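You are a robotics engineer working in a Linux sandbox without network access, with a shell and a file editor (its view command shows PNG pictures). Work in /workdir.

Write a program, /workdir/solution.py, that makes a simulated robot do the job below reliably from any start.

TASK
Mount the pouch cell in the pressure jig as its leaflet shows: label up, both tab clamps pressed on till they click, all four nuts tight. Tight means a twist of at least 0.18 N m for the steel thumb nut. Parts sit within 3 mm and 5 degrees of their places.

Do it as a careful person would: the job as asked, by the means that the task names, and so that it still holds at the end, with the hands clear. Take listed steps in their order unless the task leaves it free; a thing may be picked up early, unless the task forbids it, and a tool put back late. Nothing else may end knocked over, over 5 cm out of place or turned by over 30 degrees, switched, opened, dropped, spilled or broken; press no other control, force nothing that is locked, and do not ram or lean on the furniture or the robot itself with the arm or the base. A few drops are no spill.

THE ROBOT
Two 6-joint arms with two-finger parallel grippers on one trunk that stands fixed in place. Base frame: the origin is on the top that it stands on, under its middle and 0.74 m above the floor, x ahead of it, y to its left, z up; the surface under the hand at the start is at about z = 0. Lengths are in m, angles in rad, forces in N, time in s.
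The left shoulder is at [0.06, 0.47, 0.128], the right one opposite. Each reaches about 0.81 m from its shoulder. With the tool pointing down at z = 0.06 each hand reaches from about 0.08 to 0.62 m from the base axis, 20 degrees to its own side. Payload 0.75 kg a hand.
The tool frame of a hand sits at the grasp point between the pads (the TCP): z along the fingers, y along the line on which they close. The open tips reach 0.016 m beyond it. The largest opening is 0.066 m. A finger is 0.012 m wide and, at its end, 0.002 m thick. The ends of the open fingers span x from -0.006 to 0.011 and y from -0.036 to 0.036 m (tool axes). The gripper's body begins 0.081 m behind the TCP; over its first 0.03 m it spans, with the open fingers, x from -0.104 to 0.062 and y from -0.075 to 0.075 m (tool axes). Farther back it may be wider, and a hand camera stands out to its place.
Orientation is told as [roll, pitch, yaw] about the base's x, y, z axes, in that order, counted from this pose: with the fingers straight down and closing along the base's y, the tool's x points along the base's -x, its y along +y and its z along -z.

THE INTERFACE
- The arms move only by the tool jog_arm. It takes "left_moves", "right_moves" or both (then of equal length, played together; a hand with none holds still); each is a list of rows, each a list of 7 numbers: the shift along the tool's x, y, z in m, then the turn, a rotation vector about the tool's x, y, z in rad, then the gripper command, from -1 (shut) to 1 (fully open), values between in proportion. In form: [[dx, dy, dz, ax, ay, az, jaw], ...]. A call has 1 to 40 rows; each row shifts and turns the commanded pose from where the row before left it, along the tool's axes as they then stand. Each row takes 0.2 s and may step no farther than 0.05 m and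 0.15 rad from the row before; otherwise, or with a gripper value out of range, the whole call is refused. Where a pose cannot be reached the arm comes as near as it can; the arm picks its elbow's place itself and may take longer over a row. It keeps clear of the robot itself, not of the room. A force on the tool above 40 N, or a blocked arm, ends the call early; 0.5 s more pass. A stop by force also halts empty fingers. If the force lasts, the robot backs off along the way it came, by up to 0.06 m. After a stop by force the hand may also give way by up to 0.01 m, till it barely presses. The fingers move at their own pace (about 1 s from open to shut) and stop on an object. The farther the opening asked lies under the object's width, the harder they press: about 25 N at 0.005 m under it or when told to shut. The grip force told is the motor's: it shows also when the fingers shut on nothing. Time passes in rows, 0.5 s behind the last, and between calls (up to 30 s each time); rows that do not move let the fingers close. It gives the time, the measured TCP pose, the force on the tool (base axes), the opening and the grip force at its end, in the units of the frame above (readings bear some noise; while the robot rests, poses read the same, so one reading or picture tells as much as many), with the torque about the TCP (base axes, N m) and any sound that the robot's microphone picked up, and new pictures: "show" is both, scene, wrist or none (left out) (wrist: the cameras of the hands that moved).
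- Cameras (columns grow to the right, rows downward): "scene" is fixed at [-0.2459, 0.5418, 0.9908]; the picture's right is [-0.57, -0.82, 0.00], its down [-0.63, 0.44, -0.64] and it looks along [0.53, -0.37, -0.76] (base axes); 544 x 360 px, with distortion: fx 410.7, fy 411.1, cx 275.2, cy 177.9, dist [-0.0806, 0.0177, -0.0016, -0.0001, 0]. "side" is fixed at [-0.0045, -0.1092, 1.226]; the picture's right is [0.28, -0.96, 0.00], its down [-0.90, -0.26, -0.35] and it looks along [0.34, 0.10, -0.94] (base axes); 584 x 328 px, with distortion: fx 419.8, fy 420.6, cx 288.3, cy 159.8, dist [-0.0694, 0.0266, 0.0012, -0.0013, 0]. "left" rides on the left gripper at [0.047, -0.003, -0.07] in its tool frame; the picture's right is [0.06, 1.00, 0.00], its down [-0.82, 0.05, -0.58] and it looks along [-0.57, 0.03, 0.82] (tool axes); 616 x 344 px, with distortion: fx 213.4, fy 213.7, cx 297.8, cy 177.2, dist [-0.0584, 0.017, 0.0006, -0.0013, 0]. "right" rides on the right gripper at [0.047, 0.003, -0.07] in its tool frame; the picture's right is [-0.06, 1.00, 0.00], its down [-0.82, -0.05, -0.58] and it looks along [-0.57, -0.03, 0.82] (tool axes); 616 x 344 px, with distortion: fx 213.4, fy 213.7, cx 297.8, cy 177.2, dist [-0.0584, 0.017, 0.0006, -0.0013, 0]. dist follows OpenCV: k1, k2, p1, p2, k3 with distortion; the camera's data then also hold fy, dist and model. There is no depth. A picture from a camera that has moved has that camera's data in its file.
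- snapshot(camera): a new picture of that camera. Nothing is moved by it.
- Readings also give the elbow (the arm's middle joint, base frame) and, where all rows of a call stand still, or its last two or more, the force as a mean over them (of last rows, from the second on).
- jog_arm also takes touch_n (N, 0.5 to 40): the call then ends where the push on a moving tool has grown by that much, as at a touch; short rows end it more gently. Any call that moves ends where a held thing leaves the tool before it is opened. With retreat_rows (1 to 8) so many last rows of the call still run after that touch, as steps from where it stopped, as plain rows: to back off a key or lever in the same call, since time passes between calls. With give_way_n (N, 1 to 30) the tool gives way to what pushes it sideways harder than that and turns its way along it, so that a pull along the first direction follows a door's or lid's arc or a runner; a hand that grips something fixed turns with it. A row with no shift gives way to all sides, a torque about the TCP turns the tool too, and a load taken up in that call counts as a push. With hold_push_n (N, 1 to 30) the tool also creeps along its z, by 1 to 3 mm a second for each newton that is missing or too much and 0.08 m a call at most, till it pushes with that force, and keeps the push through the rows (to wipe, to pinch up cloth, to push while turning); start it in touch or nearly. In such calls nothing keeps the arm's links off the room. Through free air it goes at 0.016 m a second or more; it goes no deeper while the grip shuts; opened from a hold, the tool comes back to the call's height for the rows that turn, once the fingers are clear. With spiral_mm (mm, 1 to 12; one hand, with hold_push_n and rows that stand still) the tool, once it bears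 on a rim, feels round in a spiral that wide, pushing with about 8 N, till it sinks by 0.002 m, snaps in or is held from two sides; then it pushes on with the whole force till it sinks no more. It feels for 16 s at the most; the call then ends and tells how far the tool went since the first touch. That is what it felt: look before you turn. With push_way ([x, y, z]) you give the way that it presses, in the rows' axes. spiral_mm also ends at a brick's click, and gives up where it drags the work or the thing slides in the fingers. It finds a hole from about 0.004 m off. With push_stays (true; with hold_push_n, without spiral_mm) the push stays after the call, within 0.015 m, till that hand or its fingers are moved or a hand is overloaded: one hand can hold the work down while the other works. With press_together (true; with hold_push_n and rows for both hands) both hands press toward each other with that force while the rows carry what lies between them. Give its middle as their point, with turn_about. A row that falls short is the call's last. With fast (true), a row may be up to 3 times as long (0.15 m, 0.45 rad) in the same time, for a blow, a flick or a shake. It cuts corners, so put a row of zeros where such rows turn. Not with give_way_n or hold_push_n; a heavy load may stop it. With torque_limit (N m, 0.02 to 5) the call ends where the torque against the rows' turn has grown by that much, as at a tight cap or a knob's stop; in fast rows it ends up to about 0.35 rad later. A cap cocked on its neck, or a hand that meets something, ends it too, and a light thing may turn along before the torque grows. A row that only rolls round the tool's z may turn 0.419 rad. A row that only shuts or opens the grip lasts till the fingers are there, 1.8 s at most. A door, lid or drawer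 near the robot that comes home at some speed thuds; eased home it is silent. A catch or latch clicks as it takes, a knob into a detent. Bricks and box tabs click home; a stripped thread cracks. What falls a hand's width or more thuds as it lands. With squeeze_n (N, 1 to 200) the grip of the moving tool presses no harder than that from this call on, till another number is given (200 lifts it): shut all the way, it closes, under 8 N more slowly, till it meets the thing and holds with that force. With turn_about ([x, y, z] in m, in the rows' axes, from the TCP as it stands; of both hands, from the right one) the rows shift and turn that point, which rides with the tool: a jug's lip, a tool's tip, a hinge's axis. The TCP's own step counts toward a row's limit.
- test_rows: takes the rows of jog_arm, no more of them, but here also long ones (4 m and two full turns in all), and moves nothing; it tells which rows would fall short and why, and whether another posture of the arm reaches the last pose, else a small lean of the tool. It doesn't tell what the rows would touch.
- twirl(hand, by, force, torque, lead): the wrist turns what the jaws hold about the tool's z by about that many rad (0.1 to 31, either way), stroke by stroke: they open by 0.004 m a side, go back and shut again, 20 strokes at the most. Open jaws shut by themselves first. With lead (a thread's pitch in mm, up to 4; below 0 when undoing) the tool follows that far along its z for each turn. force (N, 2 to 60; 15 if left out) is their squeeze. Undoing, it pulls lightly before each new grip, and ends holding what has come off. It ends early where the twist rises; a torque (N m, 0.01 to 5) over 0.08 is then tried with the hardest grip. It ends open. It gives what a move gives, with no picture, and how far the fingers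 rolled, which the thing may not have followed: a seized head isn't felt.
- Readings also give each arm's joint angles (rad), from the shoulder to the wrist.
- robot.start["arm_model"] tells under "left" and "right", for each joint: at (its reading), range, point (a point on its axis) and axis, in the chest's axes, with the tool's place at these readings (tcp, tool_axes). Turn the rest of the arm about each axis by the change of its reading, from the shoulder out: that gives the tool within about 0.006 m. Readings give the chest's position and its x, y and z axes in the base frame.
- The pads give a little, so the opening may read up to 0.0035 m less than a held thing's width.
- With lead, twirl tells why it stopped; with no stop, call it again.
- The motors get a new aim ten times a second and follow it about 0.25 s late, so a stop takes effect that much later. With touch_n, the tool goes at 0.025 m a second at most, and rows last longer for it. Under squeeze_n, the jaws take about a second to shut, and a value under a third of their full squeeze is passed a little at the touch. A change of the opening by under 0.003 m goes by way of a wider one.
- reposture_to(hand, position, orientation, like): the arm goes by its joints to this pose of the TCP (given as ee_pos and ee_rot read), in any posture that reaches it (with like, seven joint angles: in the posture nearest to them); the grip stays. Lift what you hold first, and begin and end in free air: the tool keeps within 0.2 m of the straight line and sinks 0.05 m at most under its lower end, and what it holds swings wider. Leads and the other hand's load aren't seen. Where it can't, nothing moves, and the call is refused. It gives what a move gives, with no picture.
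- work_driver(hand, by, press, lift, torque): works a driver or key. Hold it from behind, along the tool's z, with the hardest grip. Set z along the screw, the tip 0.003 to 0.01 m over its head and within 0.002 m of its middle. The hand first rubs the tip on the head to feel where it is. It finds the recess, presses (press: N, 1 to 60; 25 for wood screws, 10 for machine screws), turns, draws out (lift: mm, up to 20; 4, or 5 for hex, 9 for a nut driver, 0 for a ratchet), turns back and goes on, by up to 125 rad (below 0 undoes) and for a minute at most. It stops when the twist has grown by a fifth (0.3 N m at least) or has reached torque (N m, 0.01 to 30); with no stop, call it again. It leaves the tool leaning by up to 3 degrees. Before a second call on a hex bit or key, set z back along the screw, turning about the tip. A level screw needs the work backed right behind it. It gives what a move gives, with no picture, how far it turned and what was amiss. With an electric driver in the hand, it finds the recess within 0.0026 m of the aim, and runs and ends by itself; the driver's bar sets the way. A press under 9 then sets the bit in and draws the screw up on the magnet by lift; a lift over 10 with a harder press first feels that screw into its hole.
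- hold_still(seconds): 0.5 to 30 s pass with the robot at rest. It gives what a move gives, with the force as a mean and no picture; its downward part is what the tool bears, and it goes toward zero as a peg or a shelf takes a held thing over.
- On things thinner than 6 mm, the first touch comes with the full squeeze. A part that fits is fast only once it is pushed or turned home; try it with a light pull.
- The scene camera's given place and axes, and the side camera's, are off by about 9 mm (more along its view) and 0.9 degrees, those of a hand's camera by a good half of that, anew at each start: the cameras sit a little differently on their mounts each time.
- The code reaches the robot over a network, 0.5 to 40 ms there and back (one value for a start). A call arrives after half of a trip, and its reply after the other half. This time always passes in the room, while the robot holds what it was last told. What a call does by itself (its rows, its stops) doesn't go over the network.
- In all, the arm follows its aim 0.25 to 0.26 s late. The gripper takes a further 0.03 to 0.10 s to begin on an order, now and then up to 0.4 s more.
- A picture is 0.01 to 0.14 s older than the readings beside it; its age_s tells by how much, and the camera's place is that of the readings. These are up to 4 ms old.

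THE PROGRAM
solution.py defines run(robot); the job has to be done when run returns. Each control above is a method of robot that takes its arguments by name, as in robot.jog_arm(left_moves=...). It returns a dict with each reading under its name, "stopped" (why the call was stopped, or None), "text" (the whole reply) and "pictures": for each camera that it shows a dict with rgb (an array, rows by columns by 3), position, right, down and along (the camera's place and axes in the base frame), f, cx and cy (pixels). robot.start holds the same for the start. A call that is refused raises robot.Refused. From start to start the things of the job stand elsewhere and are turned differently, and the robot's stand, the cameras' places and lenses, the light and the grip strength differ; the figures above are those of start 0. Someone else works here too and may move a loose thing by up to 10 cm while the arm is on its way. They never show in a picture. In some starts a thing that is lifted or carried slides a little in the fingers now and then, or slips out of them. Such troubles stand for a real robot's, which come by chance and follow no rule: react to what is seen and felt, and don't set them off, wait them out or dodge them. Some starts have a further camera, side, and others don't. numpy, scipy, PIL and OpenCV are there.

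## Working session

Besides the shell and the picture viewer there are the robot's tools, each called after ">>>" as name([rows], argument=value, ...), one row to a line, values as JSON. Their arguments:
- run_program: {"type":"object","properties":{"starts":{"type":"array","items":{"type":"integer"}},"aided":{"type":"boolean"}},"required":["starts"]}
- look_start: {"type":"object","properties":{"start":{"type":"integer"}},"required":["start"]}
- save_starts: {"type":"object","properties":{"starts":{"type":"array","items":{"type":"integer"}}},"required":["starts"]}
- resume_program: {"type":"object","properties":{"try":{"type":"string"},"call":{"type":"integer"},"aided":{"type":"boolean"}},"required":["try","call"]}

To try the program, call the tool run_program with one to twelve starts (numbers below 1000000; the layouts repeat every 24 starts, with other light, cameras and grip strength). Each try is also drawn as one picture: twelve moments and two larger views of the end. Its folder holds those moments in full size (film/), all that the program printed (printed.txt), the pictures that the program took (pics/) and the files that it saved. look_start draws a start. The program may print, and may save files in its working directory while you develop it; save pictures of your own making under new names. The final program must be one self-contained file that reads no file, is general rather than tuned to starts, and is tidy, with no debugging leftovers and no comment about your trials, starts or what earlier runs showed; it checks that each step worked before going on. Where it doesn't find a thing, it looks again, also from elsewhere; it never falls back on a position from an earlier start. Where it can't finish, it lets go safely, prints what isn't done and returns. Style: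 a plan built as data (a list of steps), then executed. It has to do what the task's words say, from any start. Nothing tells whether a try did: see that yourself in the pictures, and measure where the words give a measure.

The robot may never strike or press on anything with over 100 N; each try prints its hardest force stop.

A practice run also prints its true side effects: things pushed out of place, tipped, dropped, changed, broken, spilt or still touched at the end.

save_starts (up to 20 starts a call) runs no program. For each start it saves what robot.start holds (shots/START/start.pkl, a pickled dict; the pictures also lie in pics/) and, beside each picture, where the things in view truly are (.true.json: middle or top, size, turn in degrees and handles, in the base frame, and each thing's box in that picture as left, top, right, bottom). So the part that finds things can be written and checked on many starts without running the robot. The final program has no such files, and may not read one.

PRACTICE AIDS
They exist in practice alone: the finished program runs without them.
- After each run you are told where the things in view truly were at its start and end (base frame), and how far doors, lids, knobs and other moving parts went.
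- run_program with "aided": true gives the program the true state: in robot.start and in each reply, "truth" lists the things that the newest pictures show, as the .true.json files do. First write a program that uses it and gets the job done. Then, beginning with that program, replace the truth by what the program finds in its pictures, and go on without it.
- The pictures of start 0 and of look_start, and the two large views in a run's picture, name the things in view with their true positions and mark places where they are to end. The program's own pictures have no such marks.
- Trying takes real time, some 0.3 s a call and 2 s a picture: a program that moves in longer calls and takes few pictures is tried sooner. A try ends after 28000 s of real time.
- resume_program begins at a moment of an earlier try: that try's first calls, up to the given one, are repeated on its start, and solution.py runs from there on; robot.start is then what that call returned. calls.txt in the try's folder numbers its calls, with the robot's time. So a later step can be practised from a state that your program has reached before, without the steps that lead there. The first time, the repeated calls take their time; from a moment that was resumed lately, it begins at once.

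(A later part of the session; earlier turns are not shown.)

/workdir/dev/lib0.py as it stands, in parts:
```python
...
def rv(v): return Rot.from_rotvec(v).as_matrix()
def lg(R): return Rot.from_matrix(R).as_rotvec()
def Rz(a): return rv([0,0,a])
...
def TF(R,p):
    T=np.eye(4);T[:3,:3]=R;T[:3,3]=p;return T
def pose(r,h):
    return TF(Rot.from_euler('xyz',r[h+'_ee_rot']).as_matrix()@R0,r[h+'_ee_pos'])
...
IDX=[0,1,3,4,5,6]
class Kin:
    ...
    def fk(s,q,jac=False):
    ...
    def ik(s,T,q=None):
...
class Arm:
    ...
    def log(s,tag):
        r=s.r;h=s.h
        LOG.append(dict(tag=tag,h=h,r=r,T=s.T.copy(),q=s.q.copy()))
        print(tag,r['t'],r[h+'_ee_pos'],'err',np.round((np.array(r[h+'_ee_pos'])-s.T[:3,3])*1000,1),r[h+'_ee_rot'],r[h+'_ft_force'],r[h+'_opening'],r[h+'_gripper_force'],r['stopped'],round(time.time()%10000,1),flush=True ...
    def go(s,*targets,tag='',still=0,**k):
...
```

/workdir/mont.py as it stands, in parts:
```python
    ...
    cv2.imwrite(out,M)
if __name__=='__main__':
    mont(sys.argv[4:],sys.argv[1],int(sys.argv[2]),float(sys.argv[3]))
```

View /workdir/v/a.png

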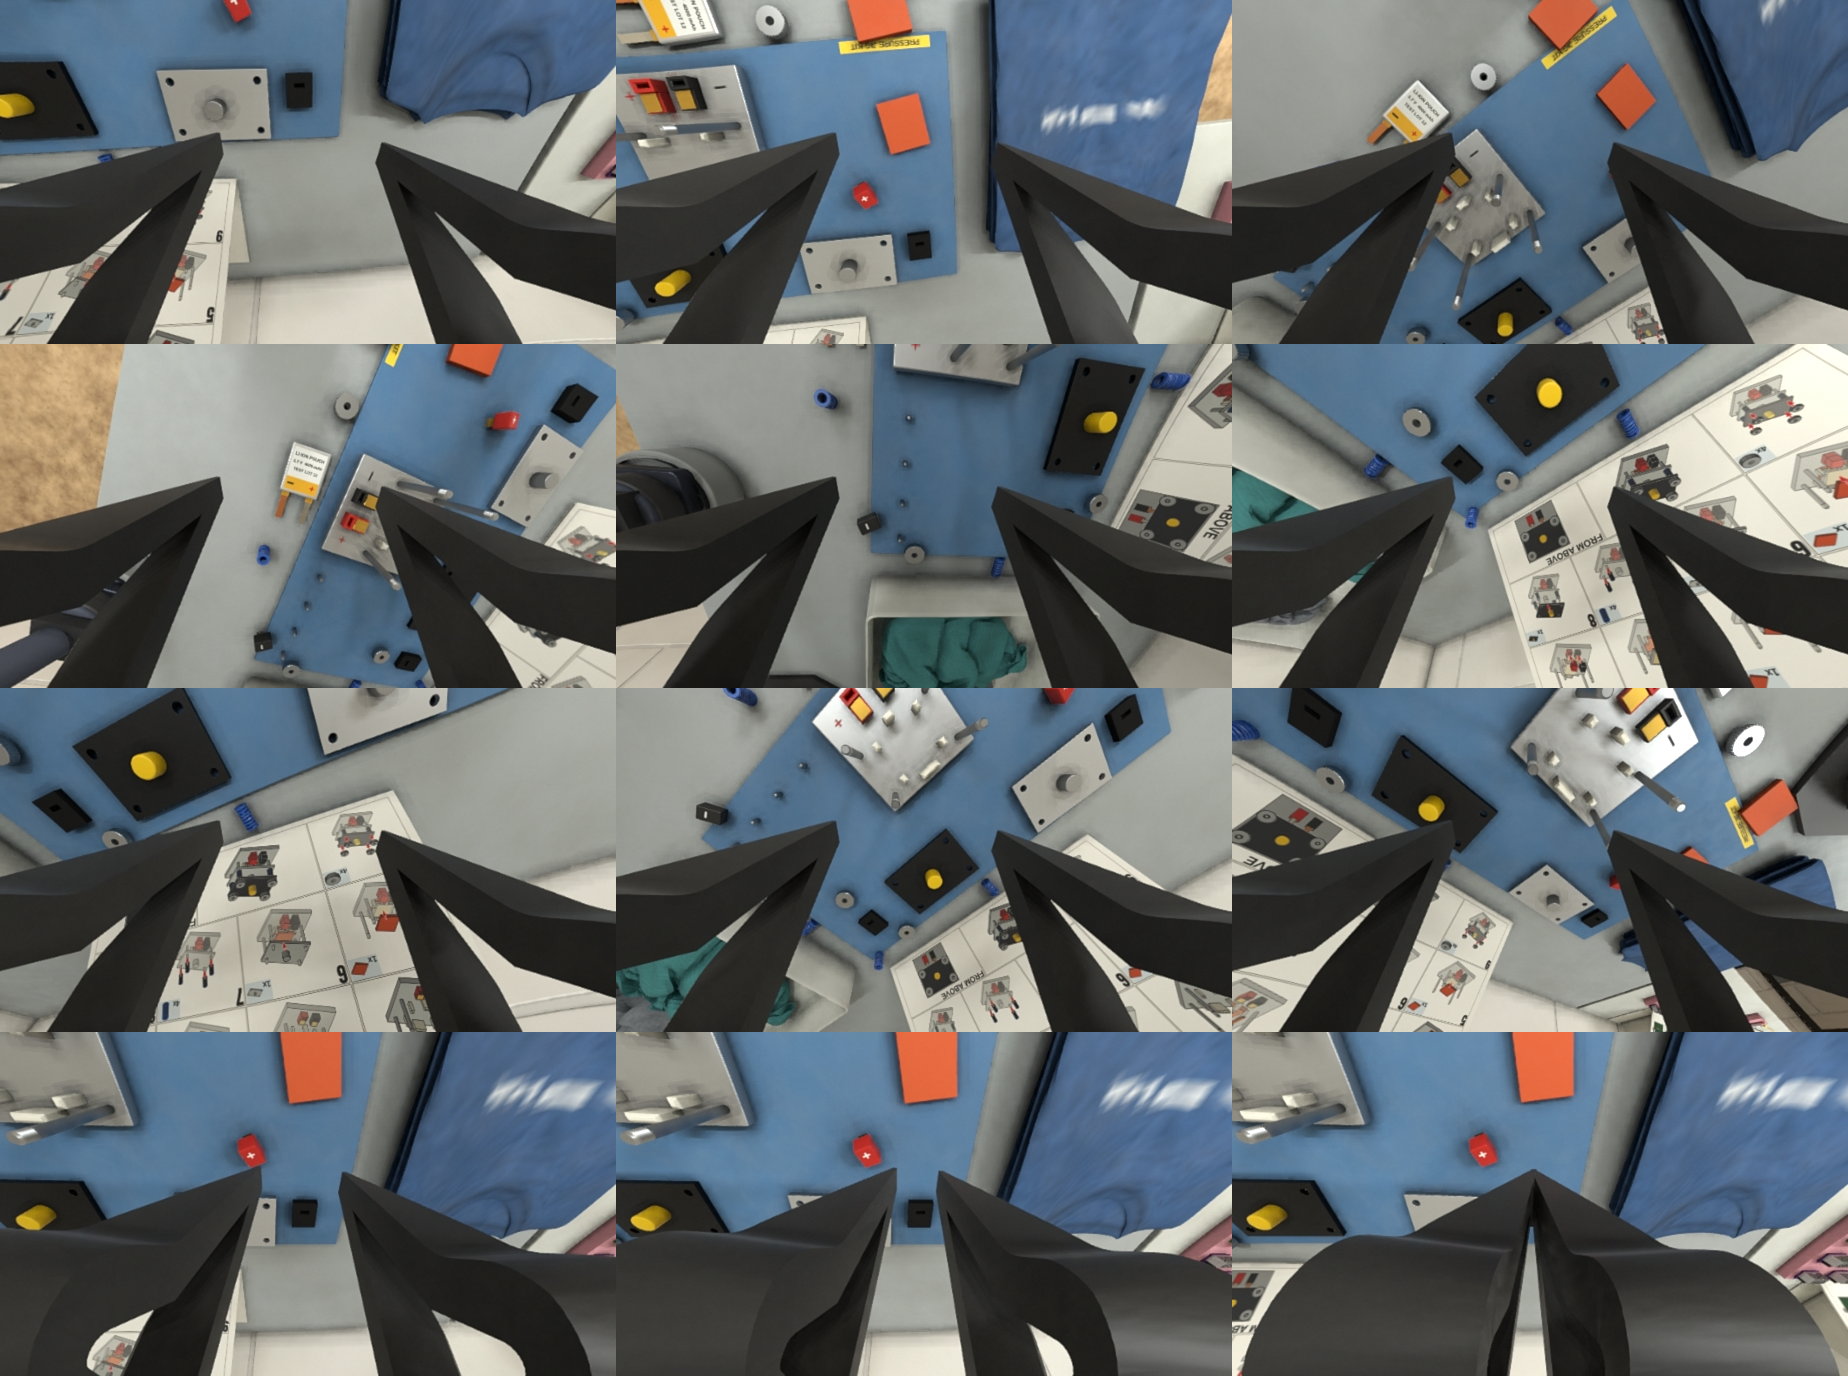

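View /workdir/v/b.png

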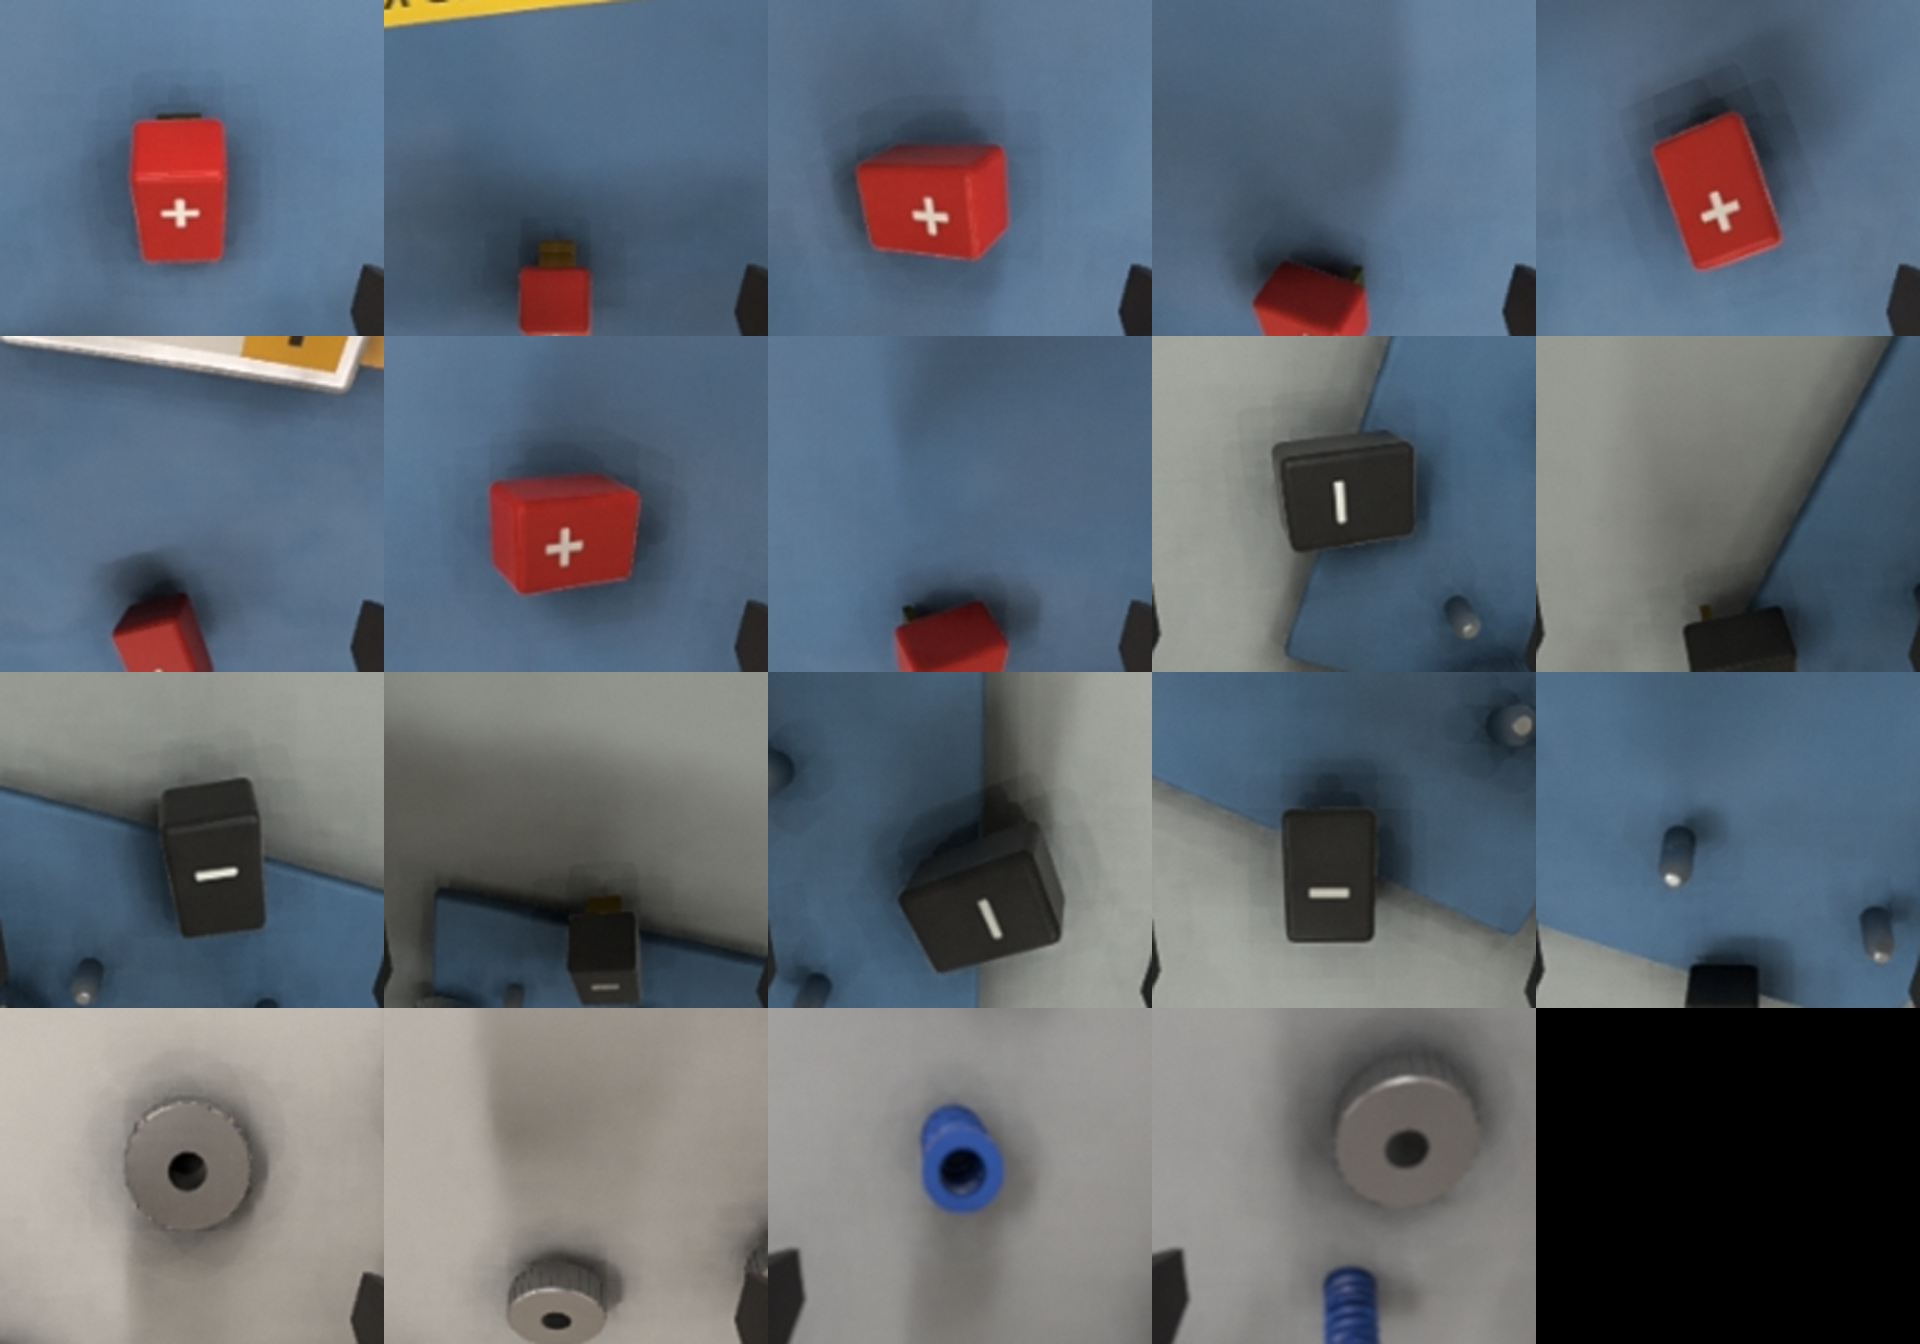

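```bash
cd /workdir; cat > dev/a1.py <<'E'
import sys; sys.path.insert(0,'dev')
from lib0 import *
np.set_printoptions(precision=4,suppress=True,linewidth=160)
for s in (0,9,16):
    L=pickle.load(open(f'runs/006_start{s}/log.pkl','rb'))
    k=Kin(L[0]['r'],'left')
    E=[];TAU=[];DQ=[];prev=None;D=[]
    for l in L:
        r=l['r']; qr=np.array(r['left_joint angles'])[IDX]
        q=k.ik(pose(r,'left'),qr)
        if l['tag']=='fric':
            T,J=k.fk(q,True)
            TAU.append(J.T@np.r_[r['left_mean force'],r['left_torque']]);E.append(q-l['q']);DQ.append(l['q']-prev);D.append(q-qr)
        prev=q
    E,TAU,DQ,D=map(np.array,(E,TAU,DQ,D))
    print(s,'K',(E*TAU).sum(0)/(E*E).sum(0),'corr',[round(np.corrcoef(E[:,i],TAU[:,i])[0,1],2) for i in range(6)],'q-qr',D.std(0),D.mean(0))
    for i in range(6):
        o=np.argsort(DQ[:,i])
        if s==0: print(i,' '.join(f'{a*1000:.0f}:{b*1000:.1f}' for a,b in zip(DQ[o,i],E[o,i])))
        else: print(i,E[DQ[:,i]<-0.015,i].mean().round(4),E[DQ[:,i]>0.015,i].mean().round(4))
    p=L[3]['r']['pictures']['left']; T=pose(L[3]['r'],'left')
    C=TF(np.array([p['right'],p['down'],p['along']]).T,p['position']); print(np.linalg.inv(T)@C,p['f'],p['cx'],p['cy'],p['dist'])
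E
python3 dev/a1.py
```

```text
0 K [  9.1672  48.5709 179.0708   5.1655  49.6352  -0.0094] corr [np.float64(0.57), np.float64(0.34), np.float64(0.6), np.float64(0.72), np.float64(0.3), np.float64(-0.16)] q-qr [0.0007 0.0008 0.001  0.0007 0.0011 0.0012] [-0.0001 -0.0001 -0.0005  0.      0.0001 -0.0001]
0 -55:3.7 -47:4.0 -44:5.6 -35:4.2 -31:6.5 -26:6.3 -23:3.9 -21:10.5 -17:3.1 -17:4.9 -10:8.9 -5:2.6 -1:2.9 -0:4.2 1:1.7 2:-0.7 4:-0.8 4:-2.5 5:0.2 9:-2.7 11:-5.0 12:-6.7 18:0.6 23:3.1 27:2.3 28:5.1 33:-3.9 35:0.6 37:3.2 38:-0.0
1 -34:15.3 -33:11.4 -28:18.2 -24:12.8 -19:4.9 -18:14.1 -13:12.3 -12:11.8 -11:11.0 -11:10.0 -10:10.1 -10:10.0 -9:9.1 -8:8.5 -7:8.1 -6:5.6 -3:5.0 0:0.3 3:-3.7 4:-0.3 7:-3.8 9:-4.5 9:-7.6 11:-5.5 12:-3.8 15:-5.8 17:-7.9 21:-7.0 21:-3.0 22:-0.7
2 -39:4.3 -30:13.8 -27:12.0 -19:8.3 -18:11.5 -17:12.1 -16:2.9 -14:3.3 -14:4.0 -11:4.2 -6:1.4 -3:2.5 -3:2.2 -3:1.1 -2:0.0 0:-4.2 2:-0.9 2:-1.6 3:-2.6 3:-3.4 4:-4.0 5:-5.2 9:-8.8 13:-6.9 16:-10.4 18:-1.1 21:5.4 23:-10.5 25:-10.3 43:-8.7
3 -24:-8.2 -23:-6.8 -22:-3.9 -20:-2.9 -18:-1.5 -14:-5.5 -13:-5.8 -8:-2.0 -8:-3.2 -8:-5.4 -4:-3.3 -3:-5.7 2:-4.3 4:-3.6 5:-6.5 8:-6.7 13:-6.8 14:-10.1 17:-11.3 18:-8.6 21:-11.4 22:-8.7 24:-13.6 24:-8.3 25:-9.8 34:-10.0 38:-12.4 38:-14.2 41:-11.0 42:-6.3
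4 -43:8.7 -29:9.3 -28:9.1 -27:10.4 -25:0.5 -18:-3.0 -18:0.3 -16:7.9 -13:11.0 -13:7.1 -10:11.4 -10:4.3 -10:6.9 -9:6.8 -6:3.9 -5:5.3 -4:5.9 -4:4.4 -1:1.4 2:-0.6 4:6.7 10:-5.0 11:1.9 11:0.7 11:-1.8 12:0.4 13:-3.1 17:-8.8 31:5.9 36:-2.9
5 -40:7.9 -29:2.3 -28:7.7 -24:4.5 -24:4.0 -24:4.4 -17:11.2 -12:3.7 -10:2.4 -10:7.6 -7:3.3 -7:1.4 -4:3.5 -4:-1.4 -4:4.5 0:-0.9 1:4.8 1:0.7 2:0.3 4:-2.6 7:1.7 7:0.1 7:0.1 8:5.4 10:6.3 13:6.4 14:-0.4 17:6.2 23:7.3 34:-2.5
[[ 0.0595 -0.8164 -0.5746  0.0464]
 [ 0.9982  0.0493  0.0333 -0.0023]
 [ 0.0011 -0.5755  0.8178 -0.0701]
 [ 0.      0.      0.      1.    ]] 213.4 297.8 177.2 [-0.0584  0.017   0.0006 -0.0013  0.    ]
9 K [ 28.5337  37.5317 247.8304   6.5675 -18.4342   4.7378] corr [np.float64(0.61), np.float64(0.35), np.float64(0.86), np.float64(0.34), np.float64(0.02), np.float64(0.54)] q-qr [0.0008 0.0008 0.001  0.0008 0.0009 0.0009] [-0.      0.0001  0.0001 -0.0002 -0.0002  0.0005]
0 0.002 -0.001
1 0.0136 -0.0078
2 0.0032 -0.0103
3 0.0035 -0.0014
4 0.0045 -0.0004
5 -0.0001 -0.0013
[[ 0.0618 -0.8156 -0.5754  0.0479]
 [ 0.9981  0.0503  0.0357 -0.0036]
 [-0.0002 -0.5765  0.817  -0.0692]
 [ 0.      0.      0.      1.    ]] 213.4 297.8 177.2 [-0.0584  0.017   0.0006 -0.0013  0.    ]
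16 K [  8.7425  21.751   78.6643  18.7554 -24.8711  -0.0467] corr [np.float64(0.7), np.float64(0.38), np.float64(0.63), np.float64(0.66), np.float64(-0.09), np.float64(0.4)] q-qr [0.0008 0.0009 0.0008 0.001  0.001  0.0013] [-0.0002  0.0001 -0.0002  0.0001 -0.0001 -0.0001]
0 -0.003 -0.0065
1 0.0237 nan
2 0.0012 -0.0146
3 0.0022 -0.004
4 0.009 0.0009
5 0.0017 -0.0079
[[ 0.0593 -0.8166 -0.5742  0.0471]
 [ 0.9982  0.049   0.0334 -0.0018]
 [ 0.0008 -0.5752  0.818  -0.0699]
 [ 0.      0.      0.      1.    ]] 213.4 297.8 177.2 [-0.0584  0.017   0.0006 -0.0013  0.    ]/workdir/dev/a1.py:20: RuntimeWarning: Mean of empty slice.
  else: print(i,E[DQ[:,i]<-0.015,i].mean().round(4),E[DQ[:,i]>0.015,i].mean().round(4))
numpy/_core/_methods.py:144: RuntimeWarning: invalid value encountered in scalar divide
  ret = ret.dtype.type(ret / rcount)
```

```bash
cd /workdir; cat > dev/a1.py <<'E'
import sys; sys.path.insert(0,'dev')
from lib0 import *
np.set_printoptions(precision=1,suppress=True,linewidth=160)
for s in (0,9,16):
    L=pickle.load(open(f'runs/006_start{s}/log.pkl','rb'))
    k=Kin(L[0]['r'],'left')
    H=[];F=[]
    for n,l in enumerate(L):
        r=l['r']; qr=np.array(r['left_joint angles'])[IDX]
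        T=pose(r,'left'); q=k.ik(T,qr); _,J=k.fk(q,True)
        Tq=k.fk(qr); F.append(np.r_[Tq[:3,3]-T[:3,3],lg(Tq[:3,:3]@T[:3,:3].T)])
        if s==16 and (n%4==0 or n>75): print(l['tag'][:4],(q-l['q'])*1000,J.T@np.r_[r.get('left_mean force',r['left_ft_force']),r['left_torque']]*[1,1,1,10,10,10])
        if 'left' in r['pictures']:
            p=r['pictures']['left']
            C=TF(np.array([p['right'],p['down'],p['along']]).T,p['position']); D=np.linalg.inv(T)@C
            H.append(np.r_[D[:3,3],lg(D[:3,:3])])
    print(np.mean(H,0)*1000,np.std(H,0)*1000,'fk',np.mean(F,0)*1000,np.std(F,0)*1000)
E
python3 dev/a1.py
```

```text
[  46.9   -2.8  -69.7 -490.  -462.5 1459.8] [0.7 0.8 0.2 1.2 1.  0.7] fk [-0.  -0.  -0.1  0.   0.2 -0.1] [0.2 0.2 0.3 0.9 1.  1.1]
[  47.8   -2.9  -69.6 -491.  -462.  1458.9] [0.9 0.9 0.3 2.2 1.9 1.1] fk [-0.1 -0.   0.1  0.   0.  -0.3] [0.3 0.3 0.3 0.9 0.9 0.9]
star [0. 0. 0. 0. 0. 0.] [-0.2  0.1 -0.  -1.1 -0.1  0.1]
surv [  6.2 -11.2  16.   -3.6  -4.8   8.9] [ 0.2  0.4  2.4  2.9 14.4 -0.1]
surv [  0.5  29.8 -15.5   0.3  -3.3   1.6] [  0.   -0.2  -3.6   0.5 -31.8  -0.5]
surv [-0.7 13.5 -3.8 -3.   5.1  3.4] [  0.    0.2  -2.9  -0.  -19.    0.4]
jig [ 1.4 -7.2  6.2 -1.4 -5.5  8.1] [ 0.2  0.4  2.5 -4.2 13.2  0.2]
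jig [-1.6  3.6 -3.9 -5.7  2.3  2.3] [-0.   0.  -1.6 -1.7 -7.4 -0.8]
jig [ 1.3 -4.3 -2.  -1.3  7.6 -0.5] [-0.2  0.5  2.5  3.9 14.9 -0.1]
pouc [  4.6 -18.9  -8.    2.3  21.9   6.3] [ 0.2 -1.  -0.8  0.2  1.5 -0.4]
 [-4.2 -2.8 -4.   0.   6.9  0.3] [-0.   0.7  2.9 -0.9 18.2 -0. ]
pres [ -2.5  17.4 -11.9   9.2  -3.5 -10.6] [  0.4  -0.3  -2.2  -0.9 -15.    0.4]
blac [ -3.2   9.  -17.4  -0.8  11.3  -3. ] [ 0.   1.1  3.4  0.3 26.5 -0.3]
sili [-23.4   3.5   3.8  -1.6 -12.4 -21.9] [ 0.1 -0.4 -1.5 -0.3 -4.3 -0.8]
blue [  7.5   4.  -26.5 -15.6  18.7  12.3] [-0.  -1.1 -0.7 -1.   1.3 -0.3]
 [-6.6 23.6 -9.6 -7.2  0.1 -2.5] [ -0.2  -0.   -3.1  -2.3 -23.2  -0.5]
stee [-5.9 11.   2.1 -2.4 -9.3  0.5] [  0.5  -0.2  -1.6   0.4 -11.6   0.5]
jaw [  3.4  25.9 -13.    2.5   0.9   0.8] [ -0.1   0.4  -1.7  -0.9 -16.    0.2]
fric [ -7.8  13.9 -19.2  -0.7  13.4  -6.9] [-0.  -0.6 -0.2 -0.   4.6 -0.3]
fric [ -6.9  19.5 -13.    2.8  13.8  -2.9] [-0.1  0.9  0.9  0.8 -1.3  0.3]
fric [ -9.1   8.7 -15.5   6.4  16.   -0.8] [-0.2 -0.3  1.   0.4 10.8  0.7]
fric [ -4.3  27.5 -12.7   2.    7.5  -6.8] [  0.1   0.1  -3.1  -1.  -19.4  -0.2]
fric [-0.3  3.7  3.4 -3.1 -0.3  3.4] [ 0.2  0.4  2.5  0.3 13.2  0.4]
fric [-2.4 24.2 -2.4 -2.2  0.9 -9.8] [-0.   0.7 -0.7 -1.  -6.9 -0. ]
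fric [-3.9  9.8 -2.7  2.8  1.3 -0.2] [-0.1  0.6  2.6  1.  11.7  0.3]
fric [-9.7 25.9 -2.1  6.1  0.1 -0.7] [-0.2  1.7  0.7  0.3 -7.3  0.4]
fric [-6.  22.6 -7.1  3.7  5.1 -3. ] [  0.1   0.2  -2.7   1.5 -17.9   0.4]
fric [-5.1  1.   3.9 -4.5 -0.3 -3.7] [ 0.   0.5  2.7 -0.6 12.5  0. ]
fric [ -5.5  19.  -11.7  -4.9   3.5  -3.9] [ -0.1  -0.3  -2.   -1.7 -14.2  -0.1]
fric [-5.8  3.2  0.5 -0.1  6.5 -1.5] [-0.1  0.3  2.7  1.5 17.6  0.5]
fric [-3.2 11.6  3.2 -2.1  2.4 -8.3] [ 0.1  0.6  1.3 -0.2  7.3  0.2]
fric [-4.7  3.3 -4.1 -3.9 -4.  -3.9] [ 0.  -0.4  0.6 -0.8  4.4 -0.1]
fric [-5.1  7.5 -8.5  6.9  3.1 -6.1] [ 0.1 -0.7 -0.9  1.7  0.2  0.6]
fric [-5.6 30.   0.8  2.3  4.9 -5.5] [-0.   1.7  0.8  0.9 -1.5  0. ]
fric [ -4.5  22.4 -13.1   0.    0.8   1.6] [  0.1  -0.2  -2.4   1.9 -17.3   0.2]
fric [-10.2  25.4  -9.2   2.2   6.8  -8.6] [ -0.1   0.9  -0.6   0.8 -11.2   0.4]
fric [-5.  18.7 -2.4 -3.3  4.7 -1.7] [  0.    0.1  -2.7  -1.  -18.5  -0. ]
fric [-11.1   1.2   6.1  -1.   -0.3 -14.7] [-0.1  0.5  2.3 -2.2 10.6 -0.1]
fric [-2.8 17.8  1.6 -6.  11.3 -7.2] [ 0.1  1.3  1.3 -0.8  4.1 -0.4]
[  47.1   -2.4  -69.7 -489.7 -462.1 1459.6] [0.6 0.6 0.2 0.7 0.9 0.6] fk [-0.   0.  -0.   0.1  0.  -0.1] [0.2 0.3 0.3 1.  1.1 1.1]
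```

```bash
cd /workdir; cat > dev/a1.py <<'E'
import sys; sys.path.insert(0,'dev')
from lib0 import *
from scipy.optimize import least_squares
np.set_printoptions(precision=2,suppress=True,linewidth=160)
X=lambda v:TF(rv(v[3:]),v[:3])
for s in (0,9,16):
    L=pickle.load(open(f'runs/006_start{s}/log.pkl','rb'))
    P=[]
    for n,l in enumerate(L):
        r=l['r']
        if 'left' in r['pictures']:
            p=r['pictures']['left']
            P.append((pose(r,'left'),TF(np.array([p['right'],p['down'],p['along']]).T,p['position'])))
    def f(v):
        o=[]
        for T,C in P:
            A=X(v[:6])@T@X(v[6:]); o.append(np.r_[A[:3,3]-C[:3,3],lg(A[:3,:3]@C[:3,:3].T)*0.2])
        return np.ravel(o)
    R=least_squares(f,np.r_[np.zeros(6),.047,0,-.07,-.49,-.46,1.46]);print(R.x*1000,R.fun.reshape(-1,6).std(0)*[1000,1000,1000,5000,5000,5000])
    if s==9:
        for (T,C),e in list(zip(P,R.fun.reshape(-1,6)))[10:30]: D=np.linalg.inv(T)@C;print(D[:3,3]*1000,lg(D[:3,:3])*1000,e*1000)
E
python3 dev/a1.py
```

```text
[   1.23   -0.42   -0.43   -0.64   -0.55    0.05   47.31   -2.81  -70.13 -489.88 -462.16 1459.95] [0.16 0.15 0.17 0.62 0.62 0.66]
[  -0.91   -0.06   -1.11    0.15   -1.99    0.21   47.25   -2.81  -70.06 -490.38 -461.58 1459.24] [0.16 0.15 0.24 0.66 0.61 0.69]
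[ 46.94  -1.56 -69.74] [-488.19 -463.67 1458.67] [-0.2   0.07 -0.11 -0.16  0.12  0.1 ]
[ 46.44  -4.   -69.89] [-489.83 -456.73 1460.4 ] [-0.06 -0.07 -0.1  -0.24  0.46 -0.02]
[ 45.95  -2.69 -69.64] [-487.28 -460.12 1458.28] [-0.2  -0.25  0.08 -0.12  0.22 -0.17]
[ 45.93  -2.3  -69.7 ] [-488.25 -460.98 1459.  ] [ 0.03 -0.04  0.   -0.05 -0.   -0.01]
[ 46.17  -2.27 -69.53] [-486.92 -460.79 1459.4 ] [-0.03  0.05  0.   -0.07  0.22  0.18]
[ 46.16  -3.31 -69.44] [-487.83 -458.98 1460.02] [-0.17  0.07  0.24 -0.3   0.19  0.08]
[ 45.93  -3.15 -69.31] [-488.46 -459.05 1458.78] [ 0.09  0.43  0.13 -0.3   0.06 -0.16]
[ 47.23  -4.27 -69.53] [-491.76 -459.36 1460.53] [ 0.06 -0.25  0.05 -0.03  0.12  0.13]
[ 46.97  -4.17 -69.53] [-488.77 -459.6  1461.63] [ 0.04  0.18 -0.   -0.43 -0.08  0.34]
[ 48.4   -3.82 -69.63] [-492.87 -461.84 1459.39] [ 0.14 -0.21 -0.15  0.07  0.06  0.04]
[ 48.31  -3.84 -69.97] [-493.11 -460.84 1459.95] [ 0.05 -0.08 -0.3  -0.12  0.1  -0.06]
[ 48.71  -2.69 -69.83] [-493.54 -463.25 1459.01] [ 0.08 -0.07 -0.39 -0.23  0.2   0.04]
[ 48.59  -2.78 -69.83] [-492.47 -464.18 1459.86] [-0.13 -0.01 -0.2  -0.11  0.18  0.26]
[ 47.9   -1.96 -69.59] [-490.17 -464.08 1458.29] [-0.3   0.   -0.1  -0.03  0.08  0.02]
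[ 47.84  -1.63 -69.78] [-490.18 -463.58 1458.19] [-0.08 -0.33 -0.26 -0.    0.01  0.06]
[ 46.98  -1.7  -69.52] [-487.17 -463.63 1458.83] [-0.21  0.03  0.08 -0.05  0.28  0.15]
[ 46.91  -1.72 -69.47] [-488.28 -461.96 1458.  ] [-0.13 -0.19  0.05  0.08  0.06 -0.01]
[ 48.45  -2.94 -69.42] [-491.92 -462.62 1459.06] [-0.07 -0.19  0.29  0.04 -0.06  0.04]
[ 48.84  -3.3  -70.  ] [-493.03 -462.73 1460.02] [ 0.32  0.09  0.14 -0.15  0.13  0.09]
[ 47.68  -1.28 -69.48] [-488.88 -464.63 1458.72] [ 0.34 -0.1   0.26  0.01  0.21  0.14]
[   0.68    0.7    -0.25   -0.44   -0.02   -0.22   47.29   -2.81  -70.07 -489.85 -461.85 1459.47] [0.16 0.16 0.15 0.55 0.62 0.6 ]
```

```bash
cd /workdir; cat > dev/sfm.py <<'E'
import sys; sys.path.insert(0,'dev')
from lib0 import *
import cv2, scipy.sparse as sp
from scipy.sparse.linalg import spsolve
from scipy.sparse.csgraph import connected_components
np.set_printoptions(precision=1,suppress=True,linewidth=170)
X=lambda v:TF(rv(v[3:]),v[:3])
def camT(p): return TF(Rot.from_matrix(np.array([p['right'],p['down'],p['along']]).T).as_matrix(),p['position'])
def Kof(p): return np.array([[p['f'],0,p['cx']],[0,p['fy'],p['cy']],[0,0,1]])
def fmask(shape):
    m=np.full(shape[:2],255,np.uint8)
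    cv2.fillPoly(m,[np.array([[0,175],[225,122],[232,160],[150,344],[0,344]]),np.array([[616,210],[368,130],[355,165],[425,344],[616,344]])],0)
    return m
def tri(Cs,xs):
    A=np.zeros((3,3));b=np.zeros(3)
    for C,x in zip(Cs,xs):
        d=C[:3,:3]@np.r_[x,1];d/=np.linalg.norm(d);M=np.eye(3)-np.outer(d,d);A+=M;b+=M@C[:3,3]
    A[2,2]+=1e-3
    return np.linalg.solve(A,b)
def solve(name,h='left'):
    L=[l for l in pickle.load(open(f'runs/{name}/log.pkl','rb')) if h in l['r']['pictures'] and l['h']==h and l['r'][h+'_opening']>0.06]
    sift=cv2.SIFT_create(contrastThreshold=0.02,enable_precise_upscale=True); F=[]
    for l in L:
        p=l['r']['pictures'][h]; g=cv2.cvtColor(p['rgb'],cv2.COLOR_RGB2GRAY)
        k,d=sift.detectAndCompute(g,fmask(g.shape))
        x=cv2.undistortPoints(np.array([a.pt for a in k])[:,None],Kof(p),p['dist'])[:,0]
        F.append((x,np.sqrt(d/d.sum(1,keepdims=True))))
    C0=[camT(l['r']['pictures'][h]) for l in L]; n=len(L)
    off=np.cumsum([0]+[len(f[0]) for f in F]); E=[]
    for i in range(n):
        for j in range(i):
            S=F[i][1]@F[j][1].T; a=np.arange(len(S)); b=S.argmax(1); D=np.sqrt(np.maximum(2-2*np.sort(S,1)[:,-2:],0))
            ok=(S.argmax(0)[b]==a)&(D[:,1]<0.78*D[:,0]); a,b=a[ok],b[ok]
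            if len(a)<10: continue
            def gp(C,x):
                d=np.c_[x,np.ones(len(x))]@C[:3,:3].T;return C[:3,3]+d*((0.015-C[2,3])/d[:,2])[:,None]
            ok=np.linalg.norm(gp(C0[i],F[i][0][a])-gp(C0[j],F[j][0][b]),axis=1)<0.15; a,b=a[ok],b[ok]
            if len(a)<10: continue
            _,m=cv2.findEssentialMat(F[i][0][a],F[j][0][b],np.eye(3),cv2.RANSAC,0.999,0.7/213)
            if m is None or m.sum()<10: continue
            m=m.ravel()>0;E+=list(zip(a[m]+off[i],b[m]+off[j]))
    E=np.array(E);_,lab=connected_components(sp.coo_matrix((np.ones(len(E)),E.T),shape=(off[-1],)*2),directed=False)
    view=np.repeat(np.arange(n),np.diff(off));xy=np.vstack([f[0] for f in F])
    P=[];O=[]
    for t in np.flatnonzero(np.bincount(lab)>=3):
        i=np.flatnonzero(lab==t)
        if len(set(view[i]))<0.8*len(i): continue
        p=tri([C0[v] for v in view[i]],xy[i])
        if np.abs(p-[0.4,0.2,0.05]).max()>0.7: continue
        O+=[(len(P),k) for k in i];P.append(p)
    P=np.array(P);pi,k=np.array(O).T;vi=view[k];x=xy[k];C=np.array(C0)
    for it in range(40):
        R=C[vi,:3,:3];d=P[pi]-C[vi,:3,3];Y=np.einsum('nji,nj->ni',R,d);z=np.maximum(Y[:,2],0.03)
        r=(Y[:,:2]/z[:,None]-x)*213
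        Jp=np.zeros((len(x),2,3));Jp[:,0,0]=Jp[:,1,1]=1/z;Jp[:,:,2]=-Y[:,:2]/z[:,None]**2;Jp=213*Jp@R.transpose(0,2,1)
        Jc=np.concatenate([-Jp,np.cross(Jp,d[:,None])],2)
        s=max(0.4,10*0.8**it);w=1/np.sqrt(1+(r**2).sum(1)/s**2)/s
        if it>25: w*=np.linalg.norm(r,axis=1)<1.5
        rows=np.arange(2*len(x)).reshape(-1,2,1)+np.zeros(9,int)
        cols=np.concatenate([6*vi[:,None]+np.arange(6),6*n+3*pi[:,None]+np.arange(3)],1)[:,None]+np.zeros((2,1),int)
        J=sp.csr_matrix(((np.concatenate([Jc,Jp],2)*w[:,None,None]).ravel(),(rows.ravel(),cols.ravel())),shape=(2*len(x),6*n+P.size))
        dev=np.array([np.r_[c[:3,3]-c0[:3,3],lg(c[:3,:3]@c0[:3,:3].T)] for c,c0 in zip(C,C0)])
        pw=np.r_[np.tile([1/.01]*3+[1/.07]*3,n),np.full(P.size,3.)]**2
        st=spsolve((J.T@J+sp.diags(pw)).tocsc(),-J.T@(r*w[:,None]).ravel()-pw*np.r_[dev.ravel(),np.zeros(P.size)])
        for v in range(n): C[v,:3,3]+=st[6*v:6*v+3];C[v,:3,:3]=rv(st[6*v+3:6*v+6])@C[v,:3,:3]
        P+=st[6*n:].reshape(-1,3)
    e=np.linalg.norm(r,axis=1);cnt=np.bincount(vi[e<1],minlength=n)
    print(name,len(P),len(x),np.median(e),cnt)
    pickle.dump(dict(L=L,C=C,C0=C0,P=P,cnt=cnt,vi=vi[e<1],pi=pi[e<1],x=x[e<1]),open(f'v/sfm_{name}.pkl','wb'))
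if __name__=='__main__':
    for a in sys.argv[1:]: solve(a)
E
time python3 dev/sfm.py 006_start0 006_start9 006_start16
cat > dev/a2.py <<'E'
from sfm import *
d=pickle.load(open('v/sfm_006_start9.pkl','rb'))
H=X(np.array([47.29,-2.81,-70.07,-489.9,-461.9,1459.5])/1000)
for l,c,c0,n in zip(d['L'],d['C'],d['C0'],d['cnt']):
    if n<30: continue
    t=c@np.linalg.inv(H);t0=c0@np.linalg.inv(H);q=np.array(l['r']['left_joint angles'])[IDX]; R=Rz(q[0])
    print(l['tag'][:4],n,q,R@(t[:3,3]-t0[:3,3])*1000,np.degrees(R@lg(t[:3,:3]@t0[:3,:3].T)))
E
python3 dev/a2.py
```

```text
006_start0 481 2331 0.22260381128785697 [ 97  82  76  34  19   0  27  76  46 117  57  26  51  53  20  28   2  24   7  29  23  89  56  74  52  59  18  60  52   3  13  28  57  19  10   6   1   6   3  44  33  52
  54   5   5  40  25   0   0   0   0   0   0   0   0  82]
006_start9 436 2136 0.22331833107711807 [ 92   6  42  57  26  21  83  69  90  95  70  44  35  37   6  34   1  35  21  63  40 105  79  44  29  41  17  31  28   0   0   0   0   0   0   0   0   2  33   0   0   0
  42  46   2   8  23  34  49  47  12  14   0   1  37]
006_start16 474 2479 0.25365642607782907 [ 95  48  47  47  38   7  30  78  93 104  81  21  47  46  24  21   4  11   2  70  57 128  87  55  26  54  25  50  34   0   3  53  49  43  43  16  23  58  41   0   0   0
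  16   0   0   0  12   0   0   0  20  53]
star 92 [0.9 0.  1.3 0.  1.8 0.9] [ 1.6 11.3  1.3] [ 1.8 -0.7  2.1]
surv 42 [ 0.1 -0.1  1.8  0.   1.8 -0. ] [-2.   8.5 -5.4] [3.  0.9 0.3]
surv 57 [ 0.7 -0.1  1.8  0.   1.8 -0. ] [-0.4  6.2 -1.1] [ 2.2 -0.3  0.3]
surv 83 [ 0.7  0.7  0.5  0.   1.8 -0. ] [ 2.8  3.6 -0.8] [ 0.8 -0.1  2.1]
surv 69 [ 0.4  0.7  0.7  0.   1.8 -0. ] [ 1.4  4.3 -7.4] [1.5 0.7 1.8]
surv 90 [ 0.8  0.4  1.   0.   1.9 -0. ] [ 1.1  4.4 -0.4] [ 1.9 -0.4  1.7]
surv 95 [0.8 0.2 1.4 0.  1.5 1.5] [-0.6  7.2  0.1] [ 2.2 -0.4  0.8]
surv 70 [0.8 0.  1.7 0.  1.5 2.7] [-2.9  6.4  0.8] [2.2 0.2 0.6]
surv 44 [ 0.7  0.2  1.4  0.   1.5 -1.5] [-0.9  1.3 -1.2] [1.5 0.4 0.9]
surv 35 [ 0.7  0.   1.6  0.   1.5 -2.7] [-3.8  3.8 -0.5] [2.1 0.7 0.6]
jig 37 [ 0.8  0.1  1.8  0.   1.3 -2.7] [-2.9  1.3  0.3] [ 1.5  0.6 -0.3]
jig 34 [ 0.8  0.1  1.8  0.   1.3 -1.9] [-1.5 -2.  -0.7] [ 1.6  1.  -0.2]
jig 35 [ 0.8 -0.   1.9  0.   1.3 -1. ] [-0.2 -0.6  0.5] [ 1.  -0.3 -0.3]
jig 63 [ 0.8 -0.1  1.9  0.   1.3 -0. ] [2.6 2.1 1.4] [ 1.2 -0.6 -0.2]
jig 40 [ 0.8 -0.5  2.4  0.   1.   0. ] [5.1 1.  2.8] [ 0.7 -0.8 -0.3]
jig 105 [ 0.9 -0.   1.9  0.   1.3  0.9] [2.  4.5 1.2] [ 1.7 -0.9 -0.2]
jig 79 [ 1.3 -0.2  2.1 -0.3  1.2  1.5] [ 6.8  5.8 10. ] [ 1.6 -2.2 -0.7]
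jig 44 [ 0.9  0.   1.8 -0.   1.3  1.9] [-0.4  5.5  2.5] [ 1.9 -0.6 -0.3]
jig 41 [ 0.9  0.1  1.8 -0.   1.3  2.7] [-2.9  3.8  2. ] [ 2.   0.  -0.1]
red  31 [ 0.3  0.1  2.   0.   1.  -0. ] [-2.2  0.9 -6. ] [ 1.3  0.6 -1.3]
blac 33 [ 1.5  0.7  1.2 -0.4  1.4  1.8] [ 6.8  0.3 12.9] [ 3.1 -2.9 -0.5]
pres 42 [ 0.3  0.4  1.6  0.   1.2 -0. ] [-2.4  1.1 -7. ] [ 1.8  1.  -0.7]
pres 46 [ 0.3  0.   2.1  0.   0.6 -0. ] [-0.1 -4.3 -4.7] [ 0.8  0.6 -1.7]
blac 34 [0.7 0.3 1.7 0.  0.7 0. ] [ 2.7 -6.3  1.3] [ 0.1 -0.1 -1.3]
blac 49 [0.7 0.7 1.  0.  1.5 1.3] [-1.1  0.6 -4.9] [ 2.8 -1.   0.7]
blac 47 [ 0.9  0.7  1.1 -0.4  1.4  1.6] [4.4 2.  5.2] [ 2.3 -1.5  0.1]
jaw 37 [ 0.2 -0.2  2.   0.   1.4  0.2] [-0.4  6.5 -5.8] [2.7 0.5 0.1]
real	0m38.927s
user	0m53.310s
sys	0m1.508s
```

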